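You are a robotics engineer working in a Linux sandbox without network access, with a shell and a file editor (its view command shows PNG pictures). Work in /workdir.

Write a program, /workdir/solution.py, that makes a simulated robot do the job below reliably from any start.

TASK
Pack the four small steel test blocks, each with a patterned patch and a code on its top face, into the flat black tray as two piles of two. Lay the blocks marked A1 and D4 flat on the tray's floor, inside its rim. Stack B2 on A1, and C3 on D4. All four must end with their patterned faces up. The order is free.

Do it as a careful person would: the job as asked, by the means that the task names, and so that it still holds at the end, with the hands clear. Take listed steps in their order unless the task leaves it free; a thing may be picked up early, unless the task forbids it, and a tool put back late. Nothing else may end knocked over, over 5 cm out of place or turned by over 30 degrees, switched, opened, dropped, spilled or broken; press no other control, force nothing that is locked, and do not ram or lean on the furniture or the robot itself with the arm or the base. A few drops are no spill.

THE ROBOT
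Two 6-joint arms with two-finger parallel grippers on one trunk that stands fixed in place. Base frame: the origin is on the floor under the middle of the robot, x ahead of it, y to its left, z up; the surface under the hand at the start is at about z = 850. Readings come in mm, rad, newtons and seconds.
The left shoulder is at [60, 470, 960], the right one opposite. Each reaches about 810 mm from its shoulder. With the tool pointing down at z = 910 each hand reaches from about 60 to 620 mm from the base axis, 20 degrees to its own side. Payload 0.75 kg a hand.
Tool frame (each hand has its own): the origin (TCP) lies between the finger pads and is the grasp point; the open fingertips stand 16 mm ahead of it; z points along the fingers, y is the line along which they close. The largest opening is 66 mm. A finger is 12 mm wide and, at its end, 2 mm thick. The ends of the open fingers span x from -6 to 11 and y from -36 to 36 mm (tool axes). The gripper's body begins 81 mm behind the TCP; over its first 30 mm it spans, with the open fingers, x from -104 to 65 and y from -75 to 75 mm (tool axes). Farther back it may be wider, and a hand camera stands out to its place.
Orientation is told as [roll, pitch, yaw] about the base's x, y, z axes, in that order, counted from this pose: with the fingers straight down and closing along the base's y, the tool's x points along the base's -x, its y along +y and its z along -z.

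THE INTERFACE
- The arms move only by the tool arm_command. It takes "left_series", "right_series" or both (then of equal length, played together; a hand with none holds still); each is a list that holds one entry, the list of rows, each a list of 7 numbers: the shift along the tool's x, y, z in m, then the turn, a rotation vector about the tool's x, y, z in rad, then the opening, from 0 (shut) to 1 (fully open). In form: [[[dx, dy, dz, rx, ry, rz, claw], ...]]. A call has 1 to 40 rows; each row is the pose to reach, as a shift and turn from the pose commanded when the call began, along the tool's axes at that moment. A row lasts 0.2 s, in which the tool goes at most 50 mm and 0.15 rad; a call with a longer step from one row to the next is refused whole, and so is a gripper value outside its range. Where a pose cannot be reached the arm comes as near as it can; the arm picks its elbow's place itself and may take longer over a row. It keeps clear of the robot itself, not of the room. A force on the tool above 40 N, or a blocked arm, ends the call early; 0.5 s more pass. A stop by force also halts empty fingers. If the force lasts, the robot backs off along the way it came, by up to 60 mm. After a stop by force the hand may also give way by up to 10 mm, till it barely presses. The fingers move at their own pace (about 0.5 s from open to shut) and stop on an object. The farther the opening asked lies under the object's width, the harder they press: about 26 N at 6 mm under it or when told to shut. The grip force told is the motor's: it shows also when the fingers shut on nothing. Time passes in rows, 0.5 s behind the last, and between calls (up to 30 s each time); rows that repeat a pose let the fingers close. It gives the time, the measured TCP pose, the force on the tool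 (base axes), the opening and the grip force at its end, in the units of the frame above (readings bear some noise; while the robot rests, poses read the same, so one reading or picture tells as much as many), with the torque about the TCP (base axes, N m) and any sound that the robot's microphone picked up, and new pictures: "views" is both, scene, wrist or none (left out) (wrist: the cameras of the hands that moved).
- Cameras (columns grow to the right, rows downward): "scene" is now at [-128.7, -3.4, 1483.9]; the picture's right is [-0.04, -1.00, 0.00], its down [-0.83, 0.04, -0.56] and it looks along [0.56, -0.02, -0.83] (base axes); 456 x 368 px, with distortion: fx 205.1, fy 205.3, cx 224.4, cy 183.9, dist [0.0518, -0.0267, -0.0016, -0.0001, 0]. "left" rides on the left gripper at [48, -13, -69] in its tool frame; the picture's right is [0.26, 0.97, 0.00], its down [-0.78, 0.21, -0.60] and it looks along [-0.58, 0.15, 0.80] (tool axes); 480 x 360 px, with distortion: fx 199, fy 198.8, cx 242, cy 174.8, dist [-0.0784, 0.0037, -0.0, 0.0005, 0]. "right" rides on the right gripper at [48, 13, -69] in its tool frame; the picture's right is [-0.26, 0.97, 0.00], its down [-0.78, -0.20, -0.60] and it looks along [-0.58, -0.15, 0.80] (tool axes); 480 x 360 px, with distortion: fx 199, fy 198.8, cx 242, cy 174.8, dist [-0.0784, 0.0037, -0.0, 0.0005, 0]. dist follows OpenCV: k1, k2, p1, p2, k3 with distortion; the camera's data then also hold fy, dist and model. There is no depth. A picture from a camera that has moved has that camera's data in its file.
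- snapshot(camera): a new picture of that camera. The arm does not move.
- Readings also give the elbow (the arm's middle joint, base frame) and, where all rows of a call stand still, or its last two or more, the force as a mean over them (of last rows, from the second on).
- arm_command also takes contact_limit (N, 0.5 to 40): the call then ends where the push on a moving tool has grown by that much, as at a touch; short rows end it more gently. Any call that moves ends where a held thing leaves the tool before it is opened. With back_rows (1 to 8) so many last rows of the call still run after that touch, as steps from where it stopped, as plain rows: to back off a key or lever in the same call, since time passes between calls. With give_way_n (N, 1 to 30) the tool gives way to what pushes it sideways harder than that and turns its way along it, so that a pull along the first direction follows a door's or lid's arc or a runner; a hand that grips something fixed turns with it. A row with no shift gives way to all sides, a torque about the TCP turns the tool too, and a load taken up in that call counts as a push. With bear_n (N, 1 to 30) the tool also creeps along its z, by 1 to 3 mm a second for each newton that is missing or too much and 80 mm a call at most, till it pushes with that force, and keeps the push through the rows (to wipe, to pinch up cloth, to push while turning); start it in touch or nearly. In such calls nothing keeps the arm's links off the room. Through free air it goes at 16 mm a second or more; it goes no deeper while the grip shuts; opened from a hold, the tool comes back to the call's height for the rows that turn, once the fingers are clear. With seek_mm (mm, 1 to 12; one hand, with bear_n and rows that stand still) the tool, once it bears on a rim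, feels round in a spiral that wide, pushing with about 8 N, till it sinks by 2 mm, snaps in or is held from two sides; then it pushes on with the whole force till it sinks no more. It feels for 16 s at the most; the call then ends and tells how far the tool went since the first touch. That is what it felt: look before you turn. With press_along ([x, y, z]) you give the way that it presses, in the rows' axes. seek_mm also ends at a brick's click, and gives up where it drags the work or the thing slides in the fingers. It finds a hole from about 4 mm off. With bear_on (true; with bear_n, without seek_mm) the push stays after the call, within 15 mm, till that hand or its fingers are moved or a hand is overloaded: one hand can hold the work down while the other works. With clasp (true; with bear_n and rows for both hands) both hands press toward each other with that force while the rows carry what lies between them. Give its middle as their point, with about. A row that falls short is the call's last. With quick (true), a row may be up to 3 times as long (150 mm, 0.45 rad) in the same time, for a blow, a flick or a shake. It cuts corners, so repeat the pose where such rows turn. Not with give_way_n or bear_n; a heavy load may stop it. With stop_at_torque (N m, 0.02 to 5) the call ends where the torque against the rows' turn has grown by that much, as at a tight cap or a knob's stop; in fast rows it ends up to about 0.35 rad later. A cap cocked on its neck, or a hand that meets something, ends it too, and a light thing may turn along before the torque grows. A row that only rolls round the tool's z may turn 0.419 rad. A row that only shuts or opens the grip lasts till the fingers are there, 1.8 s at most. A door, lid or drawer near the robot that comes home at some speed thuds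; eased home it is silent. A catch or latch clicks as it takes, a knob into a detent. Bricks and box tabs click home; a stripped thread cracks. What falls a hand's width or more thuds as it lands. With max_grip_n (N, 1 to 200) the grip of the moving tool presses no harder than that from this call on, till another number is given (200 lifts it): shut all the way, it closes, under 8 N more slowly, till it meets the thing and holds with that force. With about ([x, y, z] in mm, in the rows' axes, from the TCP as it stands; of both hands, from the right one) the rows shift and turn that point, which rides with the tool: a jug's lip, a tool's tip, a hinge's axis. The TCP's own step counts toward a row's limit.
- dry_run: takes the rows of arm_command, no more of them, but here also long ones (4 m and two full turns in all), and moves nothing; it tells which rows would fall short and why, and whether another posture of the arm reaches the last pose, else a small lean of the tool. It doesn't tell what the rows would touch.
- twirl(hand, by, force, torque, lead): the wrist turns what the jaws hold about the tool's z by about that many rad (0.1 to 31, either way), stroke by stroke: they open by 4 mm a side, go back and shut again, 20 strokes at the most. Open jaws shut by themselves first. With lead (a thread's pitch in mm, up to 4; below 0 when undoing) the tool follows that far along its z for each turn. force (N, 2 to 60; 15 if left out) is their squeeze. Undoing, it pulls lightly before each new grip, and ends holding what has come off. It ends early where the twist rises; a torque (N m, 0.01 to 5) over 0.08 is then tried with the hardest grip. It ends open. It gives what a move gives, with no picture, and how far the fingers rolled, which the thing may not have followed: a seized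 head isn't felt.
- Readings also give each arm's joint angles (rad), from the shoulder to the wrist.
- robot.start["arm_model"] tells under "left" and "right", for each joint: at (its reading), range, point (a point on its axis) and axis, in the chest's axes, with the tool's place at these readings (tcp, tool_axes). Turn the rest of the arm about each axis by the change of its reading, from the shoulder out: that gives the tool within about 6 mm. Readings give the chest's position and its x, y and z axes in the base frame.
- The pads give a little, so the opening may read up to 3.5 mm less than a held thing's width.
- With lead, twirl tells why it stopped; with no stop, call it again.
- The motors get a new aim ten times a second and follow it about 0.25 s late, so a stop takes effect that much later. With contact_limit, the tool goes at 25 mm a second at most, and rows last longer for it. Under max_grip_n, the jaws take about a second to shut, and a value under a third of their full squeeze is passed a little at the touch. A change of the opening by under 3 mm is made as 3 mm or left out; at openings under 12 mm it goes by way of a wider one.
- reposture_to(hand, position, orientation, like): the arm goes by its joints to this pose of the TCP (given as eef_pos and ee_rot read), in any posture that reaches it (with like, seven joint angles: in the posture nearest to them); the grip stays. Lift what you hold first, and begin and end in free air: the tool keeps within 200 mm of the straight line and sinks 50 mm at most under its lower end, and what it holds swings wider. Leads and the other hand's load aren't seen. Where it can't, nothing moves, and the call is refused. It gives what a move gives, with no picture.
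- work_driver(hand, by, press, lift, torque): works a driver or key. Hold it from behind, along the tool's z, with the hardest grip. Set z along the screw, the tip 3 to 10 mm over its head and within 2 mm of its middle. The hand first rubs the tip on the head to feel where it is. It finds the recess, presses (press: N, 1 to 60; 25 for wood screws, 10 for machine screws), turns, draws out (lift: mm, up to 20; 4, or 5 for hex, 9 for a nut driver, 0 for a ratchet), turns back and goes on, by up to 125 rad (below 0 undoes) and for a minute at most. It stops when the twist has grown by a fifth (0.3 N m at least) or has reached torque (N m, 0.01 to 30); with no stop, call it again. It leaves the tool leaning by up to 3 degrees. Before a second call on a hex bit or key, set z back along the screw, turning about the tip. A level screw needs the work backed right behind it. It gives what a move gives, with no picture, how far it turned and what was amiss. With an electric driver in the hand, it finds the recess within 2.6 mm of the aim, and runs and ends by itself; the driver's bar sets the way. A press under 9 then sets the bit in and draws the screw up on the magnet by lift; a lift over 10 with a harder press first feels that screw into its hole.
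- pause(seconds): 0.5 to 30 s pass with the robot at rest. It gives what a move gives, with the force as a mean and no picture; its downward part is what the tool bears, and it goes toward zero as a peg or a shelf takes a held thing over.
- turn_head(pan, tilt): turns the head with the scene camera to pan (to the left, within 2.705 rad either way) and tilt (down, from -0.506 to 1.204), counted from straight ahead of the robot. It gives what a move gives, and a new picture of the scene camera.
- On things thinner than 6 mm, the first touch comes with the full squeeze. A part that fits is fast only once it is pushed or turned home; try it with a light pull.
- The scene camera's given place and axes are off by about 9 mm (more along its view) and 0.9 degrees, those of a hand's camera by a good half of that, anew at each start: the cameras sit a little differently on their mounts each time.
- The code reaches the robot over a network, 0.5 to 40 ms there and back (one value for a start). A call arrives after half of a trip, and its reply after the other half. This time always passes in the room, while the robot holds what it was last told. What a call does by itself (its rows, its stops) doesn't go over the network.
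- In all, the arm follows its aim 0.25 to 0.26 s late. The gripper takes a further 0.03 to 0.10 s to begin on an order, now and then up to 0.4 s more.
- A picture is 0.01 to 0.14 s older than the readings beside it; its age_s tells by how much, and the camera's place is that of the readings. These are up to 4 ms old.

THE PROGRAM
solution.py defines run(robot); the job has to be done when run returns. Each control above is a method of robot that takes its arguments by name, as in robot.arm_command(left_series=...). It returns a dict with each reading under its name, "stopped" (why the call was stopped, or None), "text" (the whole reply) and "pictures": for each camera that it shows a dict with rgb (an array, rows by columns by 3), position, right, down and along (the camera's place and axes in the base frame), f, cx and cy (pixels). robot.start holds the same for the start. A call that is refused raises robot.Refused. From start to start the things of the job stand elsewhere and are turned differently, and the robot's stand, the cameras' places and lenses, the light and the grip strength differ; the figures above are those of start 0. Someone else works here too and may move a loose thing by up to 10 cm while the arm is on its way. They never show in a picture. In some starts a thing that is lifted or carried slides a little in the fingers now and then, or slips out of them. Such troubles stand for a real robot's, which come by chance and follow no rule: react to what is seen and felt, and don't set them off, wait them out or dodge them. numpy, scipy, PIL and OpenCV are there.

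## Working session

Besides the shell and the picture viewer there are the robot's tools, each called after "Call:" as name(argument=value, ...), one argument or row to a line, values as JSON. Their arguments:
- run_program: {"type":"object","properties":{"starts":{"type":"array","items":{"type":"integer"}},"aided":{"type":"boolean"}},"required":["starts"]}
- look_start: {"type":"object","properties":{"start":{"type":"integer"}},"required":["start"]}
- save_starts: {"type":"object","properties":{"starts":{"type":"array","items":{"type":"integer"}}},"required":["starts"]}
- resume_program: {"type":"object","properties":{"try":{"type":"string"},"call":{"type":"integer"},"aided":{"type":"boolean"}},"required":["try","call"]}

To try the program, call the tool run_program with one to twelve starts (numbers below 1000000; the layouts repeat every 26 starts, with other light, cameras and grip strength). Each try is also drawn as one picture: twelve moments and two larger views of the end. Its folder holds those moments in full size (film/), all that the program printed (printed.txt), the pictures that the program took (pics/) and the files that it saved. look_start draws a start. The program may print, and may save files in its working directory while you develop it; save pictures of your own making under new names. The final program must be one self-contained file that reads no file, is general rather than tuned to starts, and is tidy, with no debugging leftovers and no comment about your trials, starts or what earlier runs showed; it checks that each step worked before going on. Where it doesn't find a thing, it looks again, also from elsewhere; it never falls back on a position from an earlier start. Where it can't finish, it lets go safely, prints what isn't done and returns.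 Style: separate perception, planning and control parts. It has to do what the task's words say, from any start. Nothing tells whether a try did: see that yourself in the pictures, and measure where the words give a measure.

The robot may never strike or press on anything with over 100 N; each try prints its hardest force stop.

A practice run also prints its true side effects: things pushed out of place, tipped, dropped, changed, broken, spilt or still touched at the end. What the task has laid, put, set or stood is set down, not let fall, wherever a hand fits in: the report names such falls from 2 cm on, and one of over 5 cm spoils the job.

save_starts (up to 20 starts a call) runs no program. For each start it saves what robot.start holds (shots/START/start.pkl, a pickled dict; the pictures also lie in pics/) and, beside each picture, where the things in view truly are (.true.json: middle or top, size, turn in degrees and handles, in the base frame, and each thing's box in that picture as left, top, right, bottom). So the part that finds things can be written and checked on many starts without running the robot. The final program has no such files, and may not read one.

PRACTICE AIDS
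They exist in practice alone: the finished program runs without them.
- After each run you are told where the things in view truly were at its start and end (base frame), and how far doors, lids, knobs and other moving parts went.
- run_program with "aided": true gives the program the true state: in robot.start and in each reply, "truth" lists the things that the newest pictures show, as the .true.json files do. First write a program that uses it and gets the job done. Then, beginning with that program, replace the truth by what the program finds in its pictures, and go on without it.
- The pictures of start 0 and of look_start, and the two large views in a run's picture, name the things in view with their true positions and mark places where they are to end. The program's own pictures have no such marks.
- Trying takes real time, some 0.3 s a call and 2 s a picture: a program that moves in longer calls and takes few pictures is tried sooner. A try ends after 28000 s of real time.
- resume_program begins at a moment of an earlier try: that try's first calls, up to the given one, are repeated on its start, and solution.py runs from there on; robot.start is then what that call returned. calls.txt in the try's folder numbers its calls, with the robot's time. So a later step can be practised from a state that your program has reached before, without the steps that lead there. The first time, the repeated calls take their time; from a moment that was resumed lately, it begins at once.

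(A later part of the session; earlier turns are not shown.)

Call:
run_program(
  starts=[2,3,4,9,18,20],
  aided=true,
)

```text
start 2: the program ran to its end; ended at 42 s after 20 calls; force stops 0; side effects: none; picture: runs/004_start2/film.png
truly, at the start (base frame, mm): clad test coupon middle [389.0, 79.0, 857.0], turned -96.0 degrees; nozzle tray top [419.0, -108.0, 853.0], turned 18.0 degrees; clad test coupon middle [479.0, -289.0, 858.0], turned 115.0 degrees; clad test coupon middle [585.0, -84.0, 858.0], turned -16.0 degrees; clad test coupon middle [687.0, -152.0, 857.0], turned 9.0 degrees; nozzle tray middle [419.0, -108.0, 857.0], turned 20.0 degrees; black strap clamp middle [656.0, 110.0, 871.0], turned -86.0 degrees; dusting brush middle [728.0, 18.0, 858.0], turned 0.0 degrees; 22 mm spanner middle [735.0, 198.0, 856.0], turned 0.0 degrees
truly, at the end (base frame, mm): clad test coupon middle [389.0, 79.0, 857.0], turned -96.0 degrees; nozzle tray top [419.0, -108.0, 853.0], turned 18.0 degrees; clad test coupon middle [479.0, -289.0, 858.0], turned 115.0 degrees; clad test coupon middle [585.0, -84.0, 858.0], turned -16.0 degrees; clad test coupon middle [687.0, -152.0, 857.0], turned 9.0 degrees; safety goggles middle [560.0, 520.0, 887.0], turned -80.0 degrees; wire brush middle [670.0, 450.0, 870.0], turned -87.0 degrees; nozzle tray middle [419.0, -108.0, 857.0], turned 20.0 degrees; gauge lifting lever middle [758.0, 468.0, 1031.0], turned to 60.0 degrees (shut 0.0, open 60.0); black strap clamp middle [656.0, 110.0, 871.0], turned -86.0 degrees
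truly, parts that move: gauge lifting lever turns from 0 (shut) to 60 (open) degrees: 60 at the start, 60 to 60 on the way, 60 at the end
open right t 2.6 cmd [ 300. -480. 1060.] err [ 0.9  1.  -0.2] rot [0.3 0.7 0.2] F [11.7, 0.8, 6.1] w 65.9 0.0 None
open right t 4.1 cmd [ 300. -480. 1060.] err [ 0.7  0.  -1.3] rot [0.7 0.5 0.1] F [8.8, 1.2, 3.7] w 40.9 0.1 None
open right t 5.7 cmd [ 300. -480. 1060.] err [ 0.6  0.  -1.4] rot [0.7 0.5 0.1] F [4.1, -0.7, -1.4] w 19.9 0.0 None
open left t 8.2 cmd [ 330.  330. 1060.] err [ 2.8 -1.9 -3.4] rot [-0.5  0.3  0. ] F [10.9, -6.9, 4.1] w 65.9 0.1 None
open left t 9.7 cmd [ 330.  330. 1060.] err [ 1.5 -1.  -3. ] rot [-0.5  0.3  0.1] F [11.1, -6.6, 3.1] w 40.9 0.1 None
open left t 11.2 cmd [ 330.  330. 1060.] err [ 1.1 -0.2 -2.9] rot [-0.5  0.5  0.1] F [7.1, -5.1, 1.8] w 19.9 0.1 None
A1 left t 15.6 cmd [389.   79.  929.9] err [-0.9  2.7  6. ] rot [-0.8 -0.3  0.7] F [-12.4, 16.1, -4.2] w 65.9 0.0 None
A1 left t 17.9 cmd [389.   79.  946.1] err [  0.1   0.6 -10.8] rot [0.8 0.8 0. ] F [14.4, -17.4, 0.7] w 65.9 0.0 None
 left t 20.5 cmd [ 330.  330. 1060.] err [ 1.6 -1.8 -4.1] rot [-0.4  0.3 -0.4] F [12.0, -6.2, 3.7] w 65.9 0.0 None
tray right t 23.8 cmd [ 419.  -108.   970.6] err [-1.  -1.8 -0. ] rot [-0.1  0.3  0. ] F [-15.1, -15.9, -7.0] w 65.9 0.1 None
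tray right t 26.9 cmd [ 419.  -108.   969.1] err [ -0.1   2.5 -13.5] rot [-1.2  1.2  0. ] F [14.8, 15.0, 1.0] w 65.9 0.0 None
tray right t 28.7 cmd [ 419.  -108.   984.4] err [ 0.4 -1.6  0.7] rot [0.2 0.2 0.2] F [-15.7, -17.6, -6.8] w 65.9 0.1 None
A1 right t 30.6 cmd [389.   79.  933.3] err [-0.4 -4.8 -0.3] rot [-0.8  0.5 -0.2] F [-12.7, -22.1, -2.3] w 65.9 0.1 None
A1 right t 31.7 cmd [389.   79.  940.7] err [ 1.5 -3.1  0.1] rot [-0.2  0.1  0.1] F [-10.6, -25.3, -4.0] w 65.9 0.1 None
B2 right t 34.0 cmd [585. -84. 947.] err [-2.2  2.   1. ] rot [-0.1  0.3 -0. ] F [-21.0, -20.2, -4.9] w 65.9 0.1 None
B2 right t 35.0 cmd [585. -84. 944.] err [ -0.6   1.3 -17.2] rot [-1.   0.9 -0.2] F [21.1, 18.1, 0.9] w 65.9 0.1 None
D4 right t 37.1 cmd [ 479.  -289.   930.6] err [ -0.5   3.8 -11.4] rot [ 0.   1.3 -0.4] F [17.1, 8.8, -2.4] w 65.9 0.0 None
D4 right t 39.2 cmd [ 479.  -289.   940.3] err [ 0.8 -0.6 -9.6] rot [-0.4  1.5 -0.2] F [14.6, 6.4, -1.8] w 65.9 0.0 None
 right t 41.7 cmd [ 300. -480. 1060.] err [ 1.1  1.6 -6.9] rot [0.8 1.1 0.2] F [0.5, 1.3, -8.8] w 65.9 0.1 None

start 3: the program ran to its end; ended at 56 s after 24 calls; force stops 0; side effects: none; picture: runs/004_start3/film.png
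truly, at the start (base frame, mm): clad test coupon middle [298.0, -11.0, 857.0], turned -115.0 degrees; nozzle tray top [329.0, -165.0, 853.0], turned 1.0 degrees; clad test coupon middle [474.0, -197.0, 858.0], turned -49.0 degrees; clad test coupon middle [487.0, -39.0, 858.0], turned 75.0 degrees; clad test coupon middle [565.0, -312.0, 857.0], turned 25.0 degrees; nozzle tray middle [329.0, -165.0, 857.0], turned 3.0 degrees; black strap clamp middle [656.0, 60.0, 871.0], turned -86.0 degrees; dusting brush middle [728.0, -32.0, 858.0], turned 0.0 degrees; 22 mm spanner middle [735.0, 148.0, 856.0], turned 0.0 degrees
truly, at the end (base frame, mm): clad test coupon middle [298.0, -11.0, 857.0], turned -115.0 degrees; nozzle tray top [329.0, -165.0, 853.0], turned 1.0 degrees; clad test coupon middle [474.0, -197.0, 858.0], turned -49.0 degrees; clad test coupon middle [487.0, -39.0, 858.0], turned 75.0 degrees; clad test coupon middle [565.0, -312.0, 857.0], turned 25.0 degrees; safety goggles middle [560.0, 470.0, 887.0], turned -80.0 degrees; nozzle tray middle [329.0, -165.0, 857.0], turned 3.0 degrees; wire brush middle [670.0, 400.0, 870.0], turned -87.0 degrees; gauge lifting lever middle [758.0, 418.0, 1031.0], turned to 60.0 degrees (shut 0.0, open 60.0)
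truly, parts that move: gauge lifting lever turns from 0 (shut) to 60 (open) degrees: 60 at the start, 60 to 60 on the way, 60 at the end
one
open right t 4.7 cmd [ 300. -480. 1060.] err [ 0.8 -0.1 -2.3] rot [0.2 0.5 0.1] F [6.6, -0.8, 0.4] w 20.1 0.0 None
open left t 7.4 cmd [ 330.  330. 1060.] err [ 1.4 -1.2 -2.9] rot [-0.6  0.3  0.2] F [10.5, -6.0, 3.4] w 66.0 0.1 None
open left t 8.9 cmd [ 330.  330. 1060.] err [-0.4  0.2 -2.9] rot [-0.6  0.4  0.2] F [9.8, -5.7, 4.8] w 40.9 0.0 None
open left t 10.4 cmd [ 330.  330. 1060.] err [-0.5  0.4 -2.9] rot [-0.6  0.4  0.2] F [3.9, -3.1, -1.4] w 20.1 0.0 None
A1 left t 15.5 cmd [298.  -11.  936.6] err [0.9 2.7 5.5] rot [-0.4 -0.2  0.4] F [-10.4, 20.3, -4.6] w 65.7 0.0 None
A1 left t 19.6 cmd [298.  -11.  930.7] err [0.2 1.2 4.4] rot [-0.4 -0.2 -0.5] F [-5.4, 20.9, -2.2] w 65.7 0.1 None
B2 left t 21.6 cmd [487. -39. 943.] err [-2.3  2.7  5.3] rot [0.3 0.1 0.4] F [-13.0, 17.9, -2.1] w 65.7 0.1 None
B2 left t 22.5 cmd [487.  -39.  934.4] err [-1.3  0.6  5.3] rot [-0.6 -0.2  0.2] F [-17.3, 20.3, -4.1] w 65.7 0.0 None
 left t 26.0 cmd [ 330.  330. 1060.] err [ 2.9 -1.9 -2.1] rot [-0.6  0.1 -0.3] F [10.8, -6.6, 3.4] w 65.7 0.2 None
tray right t 29.0 cmd [ 329.  -165.   960.3] err [-0.7 -2.9 -0.3] rot [-0.6 -0.   0.1] F [-7.2, -10.8, -0.4] w 65.7 0.0 None
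tray right t 32.6 cmd [ 329.  -165.   984.7] err [  0.    0.2 -15.3] rot [-1.8  0.7 -0.3] F [0.7, 1.9, -9.9] w 65.7 0.1 None
tray right t 33.5 cmd [ 329. -165.  968.] err [ 1.6 -1.   1.6] rot [-0.2 -0.2 -0.5] F [0.0, -2.2, 3.9] w 65.7 0.1 None
A1 right t 36.1 cmd [298. -11. 931.] err [ 2.6 -2.3 -1.4] rot [-0.3 -0.6  0.2] F [-9.6, -20.3, -3.1] w 65.7 0.1 None
A1 right t 39.5 cmd [298. -11. 937.] err [  0.   -1.3 -12. ] rot [-1.4  0.1 -0.1] F [-1.2, 1.2, -3.4] w 65.7 0.0 None
B2 right t 43.0 cmd [487. -39. 948.] err [-2.1  0.7  0.2] rot [-0.4 -0.4  0.6] F [-15.8, -17.5, -3.0] w 65.7 0.0 None
B2 right t 43.9 cmd [487.  -39.  937.6] err [ -0.5   0.  -23.4] rot [-2.3  1.5 -0.3] F [12.9, 17.5, -2.7] w 65.7 0.0 None
C3 right t 46.5 cmd [ 565.  -312.   931.3] err [-0.5  1.7  1.1] rot [ 0.3 -0.1 -0.1] F [-22.3, -6.8, -3.5] w 65.7 0.1 None
C3 right t 48.0 cmd [ 565.  -312.   932.3] err [ -0.9   1.4 -16.2] rot [-0.6  2.   0.2] F [18.9, 3.8, -3.0] w 65.7 0.1 None
D4 right t 49.7 cmd [ 474.  -197.   933.3] err [ 0.8 -1.6  2. ] rot [-0.  -0.5 -0.7] F [-16.2, -10.2, -3.2] w 65.7 0.1 None
D4 right t 52.7 cmd [ 474.  -197.   946.6] err [ 0.3 -1.6 -8.3] rot [-0.8  0.9  0.3] F [-7.7, -6.3, -5.8] w 65.7 0.0 None
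 right t 55.6 cmd [ 300. -480. 1060.] err [ 5.1  1.8 -3. ] rot [0.2 0.2 0.1] F [13.3, 0.7, 4.4] w 65.7 0.0 None

start 4: the program ran to its end; ended at 52 s after 25 calls; force stops 0; side effects: none; picture: runs/004_start4/film.png
truly, at the start (base frame, mm): clad test coupon middle [411.0, 206.0, 857.0], turned -128.0 degrees; nozzle tray top [388.0, -74.0, 853.0], turned -76.0 degrees; clad test coupon middle [328.0, -312.0, 858.0], turned -99.0 degrees; clad test coupon middle [528.0, 13.0, 858.0], turned 106.0 degrees; clad test coupon middle [637.0, -170.0, 857.0], turned 127.0 degrees; nozzle tray middle [388.0, -74.0, 857.0], turned -74.0 degrees; black strap clamp middle [656.0, 110.0, 871.0], turned -86.0 degrees; dusting brush middle [728.0, 18.0, 858.0], turned 0.0 degrees; 22 mm spanner middle [735.0, 198.0, 856.0], turned 0.0 degrees
truly, at the end (base frame, mm): clad test coupon middle [411.0, 206.0, 857.0], turned -128.0 degrees; nozzle tray top [388.0, -74.0, 853.0], turned -76.0 degrees; clad test coupon middle [328.0, -312.0, 858.0], turned -99.0 degrees; clad test coupon middle [531.0, 69.0, 858.0], turned 102.0 degrees; clad test coupon middle [637.0, -170.0, 857.0], turned 127.0 degrees; safety goggles middle [560.0, 520.0, 887.0], turned -80.0 degrees; wire brush middle [670.0, 450.0, 870.0], turned -87.0 degrees; black strap clamp middle [656.0, 110.0, 871.0], turned -86.0 degrees
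truly, parts that move: gauge lifting lever turns from 0 (shut) to 60 (open) degrees: 60 at the start, 60 to 60 on the way, 60 at the end
one
open left t 7.4 cmd [ 330.  330. 1060.] err [ 2.3 -2.5 -1.8] rot [-0.1  0.3  0.2] F [12.3, -7.9, 4.4] w 66.1 0.1 None
open left t 8.9 cmd [ 330.  330. 1060.] err [ 1.5 -1.  -2.1] rot [-0.1  0.5  0.3] F [8.4, -5.9, 1.5] w 40.9 0.0 None
open left t 10.4 cmd [ 330.  330. 1060.] err [ 1.2 -0.9 -2.2] rot [-0.1  0.5  0. ] F [10.9, -6.0, 4.2] w 19.9 0.1 None
tray left t 15.0 cmd [388.  -74.  974.1] err [0.3 4.5 1.8] rot [0.3 0.1 0.5] F [-13.5, 23.8, -3.6] w 65.8 0.2 None
tray left t 16.6 cmd [388.  -74.  964.3] err [-0.8  1.7  3.1] rot [-0.1 -0.3  0.1] F [-18.6, 22.4, -6.7] w 65.8 0.1 None
tray left t 17.3 cmd [388.  -74.  973.5] err [0.5 1.5 3. ] rot [-0.1 -0.2  0. ] F [-18.3, 25.5, -7.4] w 65.8 0.0 None
A1 left t 20.5 cmd [411.  206.  941.5] err [-0.1 -1.7 -8.9] rot [ 0.4  1.  -0.4] F [16.5, -12.5, -1.3] w 65.8 0.1 None
A1 left t 23.5 cmd [411.  206.  947.9] err [ 1.1 -1.  -0.3] rot [-0.2  0.3  0.2] F [8.3, -4.9, 0.6] w 65.8 0.1 None
B2 left t 25.6 cmd [528.   13.  938.1] err [-1.   3.2  3.1] rot [-0.3  0.2 -0.4] F [-16.8, 18.6, -3.4] w 65.8 0.1 None
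B2 left t 26.7 cmd [528.   13.  942.8] err [-0.8  0.2  2.5] rot [-0.3 -0.3  0.1] F [-24.8, 22.0, -6.2] w 65.8 0.1 None
 left t 30.1 cmd [ 330.  330. 1060.] err [ 2.1 -2.3 -2.9] rot [-0.5  0.2 -0.4] F [13.7, -7.1, 4.2] w 65.8 0.0 None
tray right t 33.8 cmd [388.  -74.  973.2] err [-0.9 -1.2  2.3] rot [ 0.2 -0.1 -0.5] F [-13.2, -14.9, -5.1] w 65.8 0.1 None
tray right t 36.1 cmd [388.  -74.  973.8] err [  1.9  -0.7 -12. ] rot [-1.6  1.   0.3] F [11.3, 11.3, -0.8] w 65.8 0.1 None
tray right t 37.9 cmd [388.  -74.  962.9] err [ 0.1 -0.6  2.4] rot [ 0.2 -0.2 -0.5] F [-12.1, -16.3, -4.4] w 65.8 0.0 None
B2 right t 39.8 cmd [528.  13. 930.] err [-1.5 -1.2  0. ] rot [-0.6  0.5  0.2] F [-16.9, -16.7, -1.0] w 65.8 0.1 None
B2 right t 40.5 cmd [528.   13.  934.4] err [ 0.8  0.6 -6.1] rot [-0.6  0.4 -0.3] F [9.7, 10.1, 3.2] w 65.8 0.1 None
C3 right t 42.7 cmd [ 637.  -170.   946.3] err [-0.5  0.4  2.9] rot [-0.2  0.2 -0.4] F [-25.8, -8.9, -3.5] w 65.8 0.1 None
C3 right t 45.0 cmd [ 637.  -170.   946.2] err [-0.3 -1.   0.8] rot [0.2 0.1 0. ] F [-19.5, -12.2, -1.9] w 65.8 0.0 None
D4 right t 48.1 cmd [ 328.  -312.   938.9] err [ 2.3  1.4 -4. ] rot [-0.2  0.1 -0.1] F [12.4, 6.4, -2.7] w 65.8 0.1 None
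D4 right t 49.6 cmd [ 328. -312.  947.] err [ 0.2  1.5 -2.9] rot [-0.5  0.6 -0. ] F [11.5, 4.9, 0.2] w 65.8 0.1 None
 right t 51.9 cmd [ 300. -480. 1060.] err [-0.3  0.9 -6.4] rot [0.8 0.7 0.6] F [-0.2, 0.7, -7.7] w 65.8 0.1 None

start 9: the program ran to its end; ended at 57 s after 26 calls; force stops 0; side effects: none; picture: runs/004_start9/film.png
truly, at the start (base frame, mm): clad test coupon middle [303.0, 43.0, 857.0], turned -146.0 degrees; nozzle tray top [397.0, -97.0, 853.0], turned 15.0 degrees; clad test coupon middle [318.0, -240.0, 858.0], turned -84.0 degrees; clad test coupon middle [525.0, 40.0, 858.0], turned -70.0 degrees; clad test coupon middle [694.0, -225.0, 857.0], turned 177.0 degrees; nozzle tray middle [397.0, -97.0, 857.0], turned 17.0 degrees; black strap clamp middle [656.0, 110.0, 871.0], turned -86.0 degrees; dusting brush middle [728.0, 18.0, 858.0], turned 0.0 degrees
truly, at the end (base frame, mm): clad test coupon middle [303.0, 43.0, 857.0], turned -146.0 degrees; nozzle tray top [397.0, -97.0, 853.0], turned 15.0 degrees; clad test coupon middle [318.0, -240.0, 858.0], turned -84.0 degrees; clad test coupon middle [525.0, 40.0, 858.0], turned -70.0 degrees; clad test coupon middle [694.0, -225.0, 857.0], turned 177.0 degrees; safety goggles middle [560.0, 520.0, 887.0], turned -80.0 degrees; wire brush middle [670.0, 450.0, 870.0], turned -87.0 degrees; nozzle tray middle [397.0, -97.0, 857.0], turned 17.0 degrees; black strap clamp middle [656.0, 110.0, 871.0], turned -86.0 degrees
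truly, parts that move: gauge lifting lever turns from 0 (shut) to 60 (open) degrees: 60 at the start, 60 to 60 on the way, 60 at the end
 9.8 cmd [ 330.  330. 1060.] err [ 0.4  0.1 -4.3] rot [-0.4  0.7  0. ] F [7.8, -4.1, 1.9] w 41.0 0.1 None
open left t 11.3 cmd [ 330.  330. 1060.] err [ 0.3  0.  -4.1] rot [-0.4  0.7 -0.1] F [4.5, -1.7, -1.3] w 20.0 0.0 None
tray left t 15.9 cmd [397.  -97.  961.6] err [0.9 3.4 4.8] rot [ 0.2 -0.1  0.5] F [-15.1, 20.3, -4.3] w 65.9 0.1 None
tray left t 18.1 cmd [397.  -97.  977.2] err [0.1 1.4 4.9] rot [-0.3 -0.1 -0.4] F [-11.0, 25.2, -4.7] w 65.9 0.3 None
tray left t 20.0 cmd [397. -97. 974.] err [-0.7  1.1  4.5] rot [-0.2 -0.5  0.3] F [-16.4, 23.6, -6.8] w 65.9 0.0 None
A1 left t 22.9 cmd [303.   43.  929.7] err [  1.6  -1.4 -11.8] rot [ 0.8  0.  -0.4] F [9.1, -17.7, -1.8] w 65.9 0.0 None
A1 left t 24.3 cmd [303.   43.  942.7] err [  0.5   0.9 -10.2] rot [1.4 1.  0.4] F [7.8, -15.8, -0.5] w 65.9 0.1 None
B2 left t 26.4 cmd [525.   40.  948.3] err [-1.9 -0.1  3.8] rot [-0.6  0.2 -0. ] F [-14.4, 18.9, -4.7] w 65.9 0.0 None
B2 left t 29.2 cmd [525.   40.  946.4] err [-0.4  0.3  3.4] rot [-0.4  0.1  0.5] F [-22.8, 14.2, -3.5] w 65.9 0.1 None
 left t 32.3 cmd [ 330.  330. 1060.] err [ 2.2 -2.7 -3. ] rot [-0.7  0.4 -0.6] F [10.8, -6.6, 2.5] w 65.9 0.0 None
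tray right t 35.6 cmd [397.  -97.  984.7] err [ 0.  -2.6  2.2] rot [ 0.2 -0.  -0.4] F [-13.5, -14.6, -5.3] w 65.5 0.1 None
tray right t 37.8 cmd [397.  -97.  973.2] err [  1.    1.2 -11.4] rot [-1.1  0.9  0.2] F [13.1, 15.5, 1.4] w 65.5 0.1 None
tray right t 40.1 cmd [397.  -97.  984.5] err [-1.4  0.4  2.2] rot [-0.  -0.3 -0.2] F [-14.7, -14.9, -5.9] w 65.5 0.0 None
A1 right t 42.1 cmd [303.  43. 930.] err [-1.  -1.7  2. ] rot [ 0.1 -0.1  0.4] F [-9.5, -24.7, -5.0] w 65.5 0.1 None
A1 right t 44.3 cmd [303.   43.  949.6] err [ -0.5   0.9 -15.8] rot [-1.8  0.3  0.1] F [7.1, 19.0, -1.0] w 65.5 0.1 None
B2 right t 46.5 cmd [525.   40.  927.3] err [-1.7  0.2  0.4] rot [-0.1  0.1  0.2] F [-19.0, -20.9, -2.5] w 65.5 0.0 None
C3 right t 49.2 cmd [ 694.  -225.   934.8] err [-1.9  2.2  0.1] rot [0.4 0.5 0.1] F [-28.8, -9.7, -2.4] w 65.5 0.0 None
C3 right t 49.9 cmd [ 694.  -225.   933.6] err [-1.   2.9  0.5] rot [ 0.2  0.3 -0.1] F [-29.6, -9.2, -3.7] w 65.5 0.1 None
D4 right t 53.1 cmd [ 318.  -240.   931.9] err [ 3.1  1.2 -5. ] rot [-0.3  0.3  0.4] F [10.8, 8.7, -2.3] w 65.5 0.1 None
D4 right t 54.5 cmd [ 318.  -240.   946.9] err [ 1.3  2.  -3.6] rot [-0.2  0.7 -0.2] F [8.4, 10.6, -1.6] w 65.5 0.1 None
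 right t 56.9 cmd [ 300. -480. 1060.] err [-2.1  0.7 -1.7] rot [ 0.8 -0.5  0.1] F [-8.4, 1.6, -7.3] w 65.5 0.1 None

start 18: the program ran to its end; ended at 52 s after 24 calls; force stops 0; side effects: none; picture: runs/004_start18/film.png
truly, at the start (base frame, mm): clad test coupon middle [383.0, 142.0, 857.0], turned 140.0 degrees; nozzle tray top [413.0, 10.0, 853.0], turned 6.0 degrees; clad test coupon middle [328.0, -135.0, 858.0], turned 132.0 degrees; clad test coupon middle [490.0, 150.0, 858.0], turned 171.0 degrees; clad test coupon middle [593.0, -37.0, 857.0], turned -80.0 degrees; nozzle tray middle [413.0, 10.0, 857.0], turned 8.0 degrees; black strap clamp middle [656.0, 160.0, 871.0], turned -86.0 degrees
truly, at the end (base frame, mm): clad test coupon middle [383.0, 142.0, 857.0], turned 140.0 degrees; nozzle tray top [413.0, 10.0, 853.0], turned 6.0 degrees; clad test coupon middle [328.0, -135.0, 858.0], turned 132.0 degrees; clad test coupon middle [490.0, 150.0, 858.0], turned 171.0 degrees; clad test coupon middle [593.0, -37.0, 857.0], turned -80.0 degrees; safety goggles middle [560.0, 570.0, 887.0], turned -80.0 degrees; nozzle tray middle [413.0, 10.0, 857.0], turned 8.0 degrees; wire brush middle [670.0, 500.0, 870.0], turned -87.0 degrees; black strap clamp middle [656.0, 160.0, 871.0], turned -86.0 degrees
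0 None
open right t 6.5 cmd [ 300. -480. 1060.] err [ 1.4  0.2 -3. ] rot [ 1.1  0.5 -0.1] F [10.5, 0.9, 5.7] w 20.0 0.0 None
open left t 8.2 cmd [ 330.  330. 1060.] err [ 1.2 -3.9 -4.5] rot [0.2 1.1 0.1] F [11.3, -7.2, 4.9] w 65.9 0.1 None
open left t 9.7 cmd [ 330.  330. 1060.] err [ 1.1 -2.2 -4.9] rot [0.2 1.1 0.2] F [8.8, -5.7, 2.8] w 41.0 0.0 None
open left t 11.2 cmd [ 330.  330. 1060.] err [ 1.  -2.1 -4.9] rot [0.2 1.1 0.2] F [8.4, -4.7, 0.6] w 20.0 0.0 None
tray left t 15.4 cmd [413.   10.  968.6] err [-1.8  3.4  2.9] rot [0.3 0.4 0.4] F [-8.9, 13.9, -2.3] w 65.9 0.2 None
tray left t 17.9 cmd [413.   10.  979.3] err [-0.6  0.2  2.1] rot [-0.   0.   0.5] F [-19.9, 18.8, -6.4] w 65.9 0.1 None
tray left t 18.6 cmd [413.   10.  974.9] err [  0.4  -0.8 -18.3] rot [ 1.7  1.3 -0.6] F [19.3, -20.4, 2.9] w 65.9 0.1 None
A1 left t 20.2 cmd [383.  142.  942.5] err [  0.6  -0.7 -10.7] rot [0.6 1.2 0.6] F [14.2, -13.7, 1.0] w 65.9 0.1 None
A1 left t 23.7 cmd [383.  142.  935.6] err [ 1.2  0.  -2.5] rot [ 0.1  0.3 -0.2] F [2.2, -2.0, -1.1] w 65.9 0.1 None
B2 left t 25.2 cmd [490.  150.  943.7] err [-1.5 -1.2  1.2] rot [-0.2 -0.4  0.2] F [-15.5, 13.2, -3.2] w 65.9 0.1 None
B2 left t 26.8 cmd [490.  150.  928.1] err [ -1.8  -1.1 -15.2] rot [1.  1.7 0.3] F [15.0, -12.4, -0.7] w 65.9 0.1 None
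D4 left t 29.7 cmd [ 328.  -135.   927.8] err [2.2 2.1 2.5] rot [ 0.3  0.  -0. ] F [-7.7, 24.4, -2.6] w 65.9 0.0 None
D4 left t 31.4 cmd [ 328.  -135.   942.5] err [0.  0.9 1.2] rot [ 0.2 -0.5  0.4] F [-13.6, 22.9, -3.4] w 65.9 0.1 None
 left t 35.2 cmd [ 330.  330. 1060.] err [ 1.3 -1.6 -5.1] rot [-0.3  0.7 -0.4] F [6.8, -3.4, -1.8] w 65.9 0.0 None
tray right t 39.3 cmd [413.   10.  962.3] err [-0.2 -3.   1.9] rot [-0.   0.  -0.6] F [-13.7, -14.4, -3.7] w 65.9 0.1 None
tray right t 40.0 cmd [413.   10.  969.6] err [  0.2   1.1 -17.1] rot [-1.4  1.2  0.6] F [14.9, 16.3, -0.4] w 65.9 0.0 None
tray right t 41.6 cmd [413.   10.  974.4] err [  0.4  -1.8 -17. ] rot [-1.1  1.  -0.1] F [-1.1, -2.5, -8.1] w 65.9 0.1 None
C3 right t 43.5 cmd [593.  -37.  949.9] err [0.1 0.2 1. ] rot [ 0.2  0.3 -0.1] F [-22.5, -17.0, -3.7] w 65.9 0.2 None
D4 right t 46.0 cmd [ 328.  -135.   937.5] err [ 3.2  2.5 -7.4] rot [-0.2  0.4 -0.6] F [10.0, 11.8, -2.3] w 65.9 0.0 None
D4 right t 48.8 cmd [ 328. -135.  933.] err [ 1.  -0.6 -5.2] rot [-0.5  0.6 -0. ] F [7.3, 11.9, -1.8] w 65.9 0.1 None
 right t 51.9 cmd [ 300. -480. 1060.] err [-2.6  1.6 -1.7] rot [ 1.4 -0.2  0.3] F [-8.7, 1.0, -7.7] w 65.9 0.1 None

start 20: the program ran to its end; ended at 51 s after 23 calls; force stops 0; side effects: none; picture: runs/004_start20/film.png
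truly, at the start (base frame, mm): clad test coupon middle [419.0, 217.0, 857.0], turned -107.0 degrees; nozzle tray top [408.0, -60.0, 853.0], turned 35.0 degrees; clad test coupon middle [465.0, -245.0, 858.0], turned 33.0 degrees; clad test coupon middle [555.0, 40.0, 858.0], turned -71.0 degrees; clad test coupon middle [623.0, -136.0, 857.0], turned -32.0 degrees; nozzle tray middle [408.0, -60.0, 857.0], turned 37.0 degrees
truly, at the end (base frame, mm): clad test coupon middle [419.0, 217.0, 857.0], turned -107.0 degrees; nozzle tray top [408.0, -60.0, 853.0], turned 35.0 degrees; clad test coupon middle [465.0, -245.0, 858.0], turned 33.0 degrees; clad test coupon middle [555.0, 40.0, 858.0], turned -71.0 degrees; clad test coupon middle [623.0, -136.0, 857.0], turned -32.0 degrees; safety goggles middle [560.0, 570.0, 887.0], turned -80.0 degrees; wire brush middle [670.0, 500.0, 870.0], turned -87.0 degrees; black strap clamp middle [656.0, 160.0, 871.0], turned -86.0 degrees; nozzle tray middle [408.0, -60.0, 857.0], turned 37.0 degrees
 0.1 None
open right t 4.3 cmd [ 300. -480. 1060.] err [ 1.1 -1.5 -1.3] rot [0.6 0.4 0.1] F [10.2, 1.6, 5.4] w 41.0 0.0 None
open right t 5.9 cmd [ 300. -480. 1060.] err [ 1.  -1.6 -1.3] rot [0.6 0.4 0.1] F [4.6, 0.9, -0.3] w 20.0 0.1 None
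open left t 8.0 cmd [ 330.  330. 1060.] err [ 0.  -1.1 -4.6] rot [0.1 0.8 0.2] F [11.7, -6.0, 4.8] w 66.0 0.1 None
open left t 9.6 cmd [ 330.  330. 1060.] err [ 0.  -0.6 -4.3] rot [-0.1  0.7  0.2] F [10.6, -6.3, 5.0] w 41.0 0.1 None
open left t 11.1 cmd [ 330.  330. 1060.] err [-0.1 -0.6 -4.3] rot [-0.2  0.8  0.3] F [5.1, -4.3, 0.1] w 20.0 0.1 None
tray left t 15.7 cmd [408.  -60.  967.3] err [0.4 1.4 2.8] rot [0.2 0.1 0.6] F [-13.8, 17.6, -4.0] w 66.0 0.1 None
tray left t 16.8 cmd [408.  -60.  976.1] err [0.6 0.1 3.5] rot [-0.3 -0.1 -0. ] F [-15.4, 23.8, -6.3] w 66.0 0.1 None
tray left t 18.3 cmd [408.  -60.  972.6] err [-0.7 -0.3 -7. ] rot [0.8 0.5 0.3] F [-12.2, 13.0, -4.7] w 66.0 0.0 None
A1 left t 20.9 cmd [419. 217. 930.] err [  1.   -4.1 -11. ] rot [-0.1  1.2 -0.2] F [13.5, -10.6, -2.2] w 66.0 0.2 None
A1 left t 22.6 cmd [419. 217. 949.] err [ 0.2 -0.6 -7.8] rot [ 0.4  1.6 -0.2] F [12.6, -8.5, -0.1] w 66.0 0.0 None
B2 left t 24.8 cmd [555.   40.  932.6] err [-0.2  1.4  2.3] rot [-0.2  0.2  0.2] F [-20.3, 15.8, -2.9] w 66.0 0.1 None
B2 left t 26.3 cmd [555.   40.  925.7] err [ -0.9   1.5 -15.7] rot [ 0.7  1.4 -0.2] F [-5.1, 6.2, -5.9] w 66.0 0.1 None
 left t 29.7 cmd [ 330.  330. 1060.] err [ 4.1 -1.1 -3.4] rot [-0.2  0.4 -0.1] F [11.4, -6.6, 3.7] w 66.0 0.1 None
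tray right t 33.2 cmd [408.  -60.  962.9] err [-0.5 -2.7  1.3] rot [ 0.2 -0.   0.2] F [-15.3, -19.2, -6.0] w 65.7 0.0 None
tray right t 36.2 cmd [408.  -60.  970.2] err [  0.5   1.3 -13.6] rot [-1.5  0.9 -0.3] F [16.8, 19.8, 2.2] w 65.7 0.1 None
tray right t 37.6 cmd [408.  -60.  964.4] err [ 0.6 -1.2  1.4] rot [ 0.1 -0.2  0.3] F [-17.3, -21.0, -6.6] w 65.7 0.1 None
C3 right t 39.7 cmd [ 623. -136.  932.] err [-4.1  0.2  0. ] rot [-0.3  0.8  0.1] F [-25.3, -11.4, -2.9] w 65.7 0.2 None
C3 right t 41.5 cmd [ 623.  -136.   932.6] err [ 0.3 -0.5  0.2] rot [0.3 0.6 0. ] F [-26.3, -17.7, -5.2] w 65.7 0.1 None
D4 right t 44.3 cmd [ 465.  -245.   938.7] err [  3.2   0.3 -10.2] rot [-0.2  1.  -0.5] F [18.1, 9.1, -0.8] w 65.7 0.1 None
D4 right t 47.9 cmd [ 465.  -245.   933.1] err [ 0.4 -1.2 -9.9] rot [-0.3  1.3  0.2] F [4.5, 1.5, -4.9] w 65.7 0.1 None
 right t 50.6 cmd [ 300. -480. 1060.] err [ 3.5  1.2 -2.3] rot [ 0.7  0.1 -0.2] F [11.1, 0.4, 4.2] w 65.7 0.0 None
```

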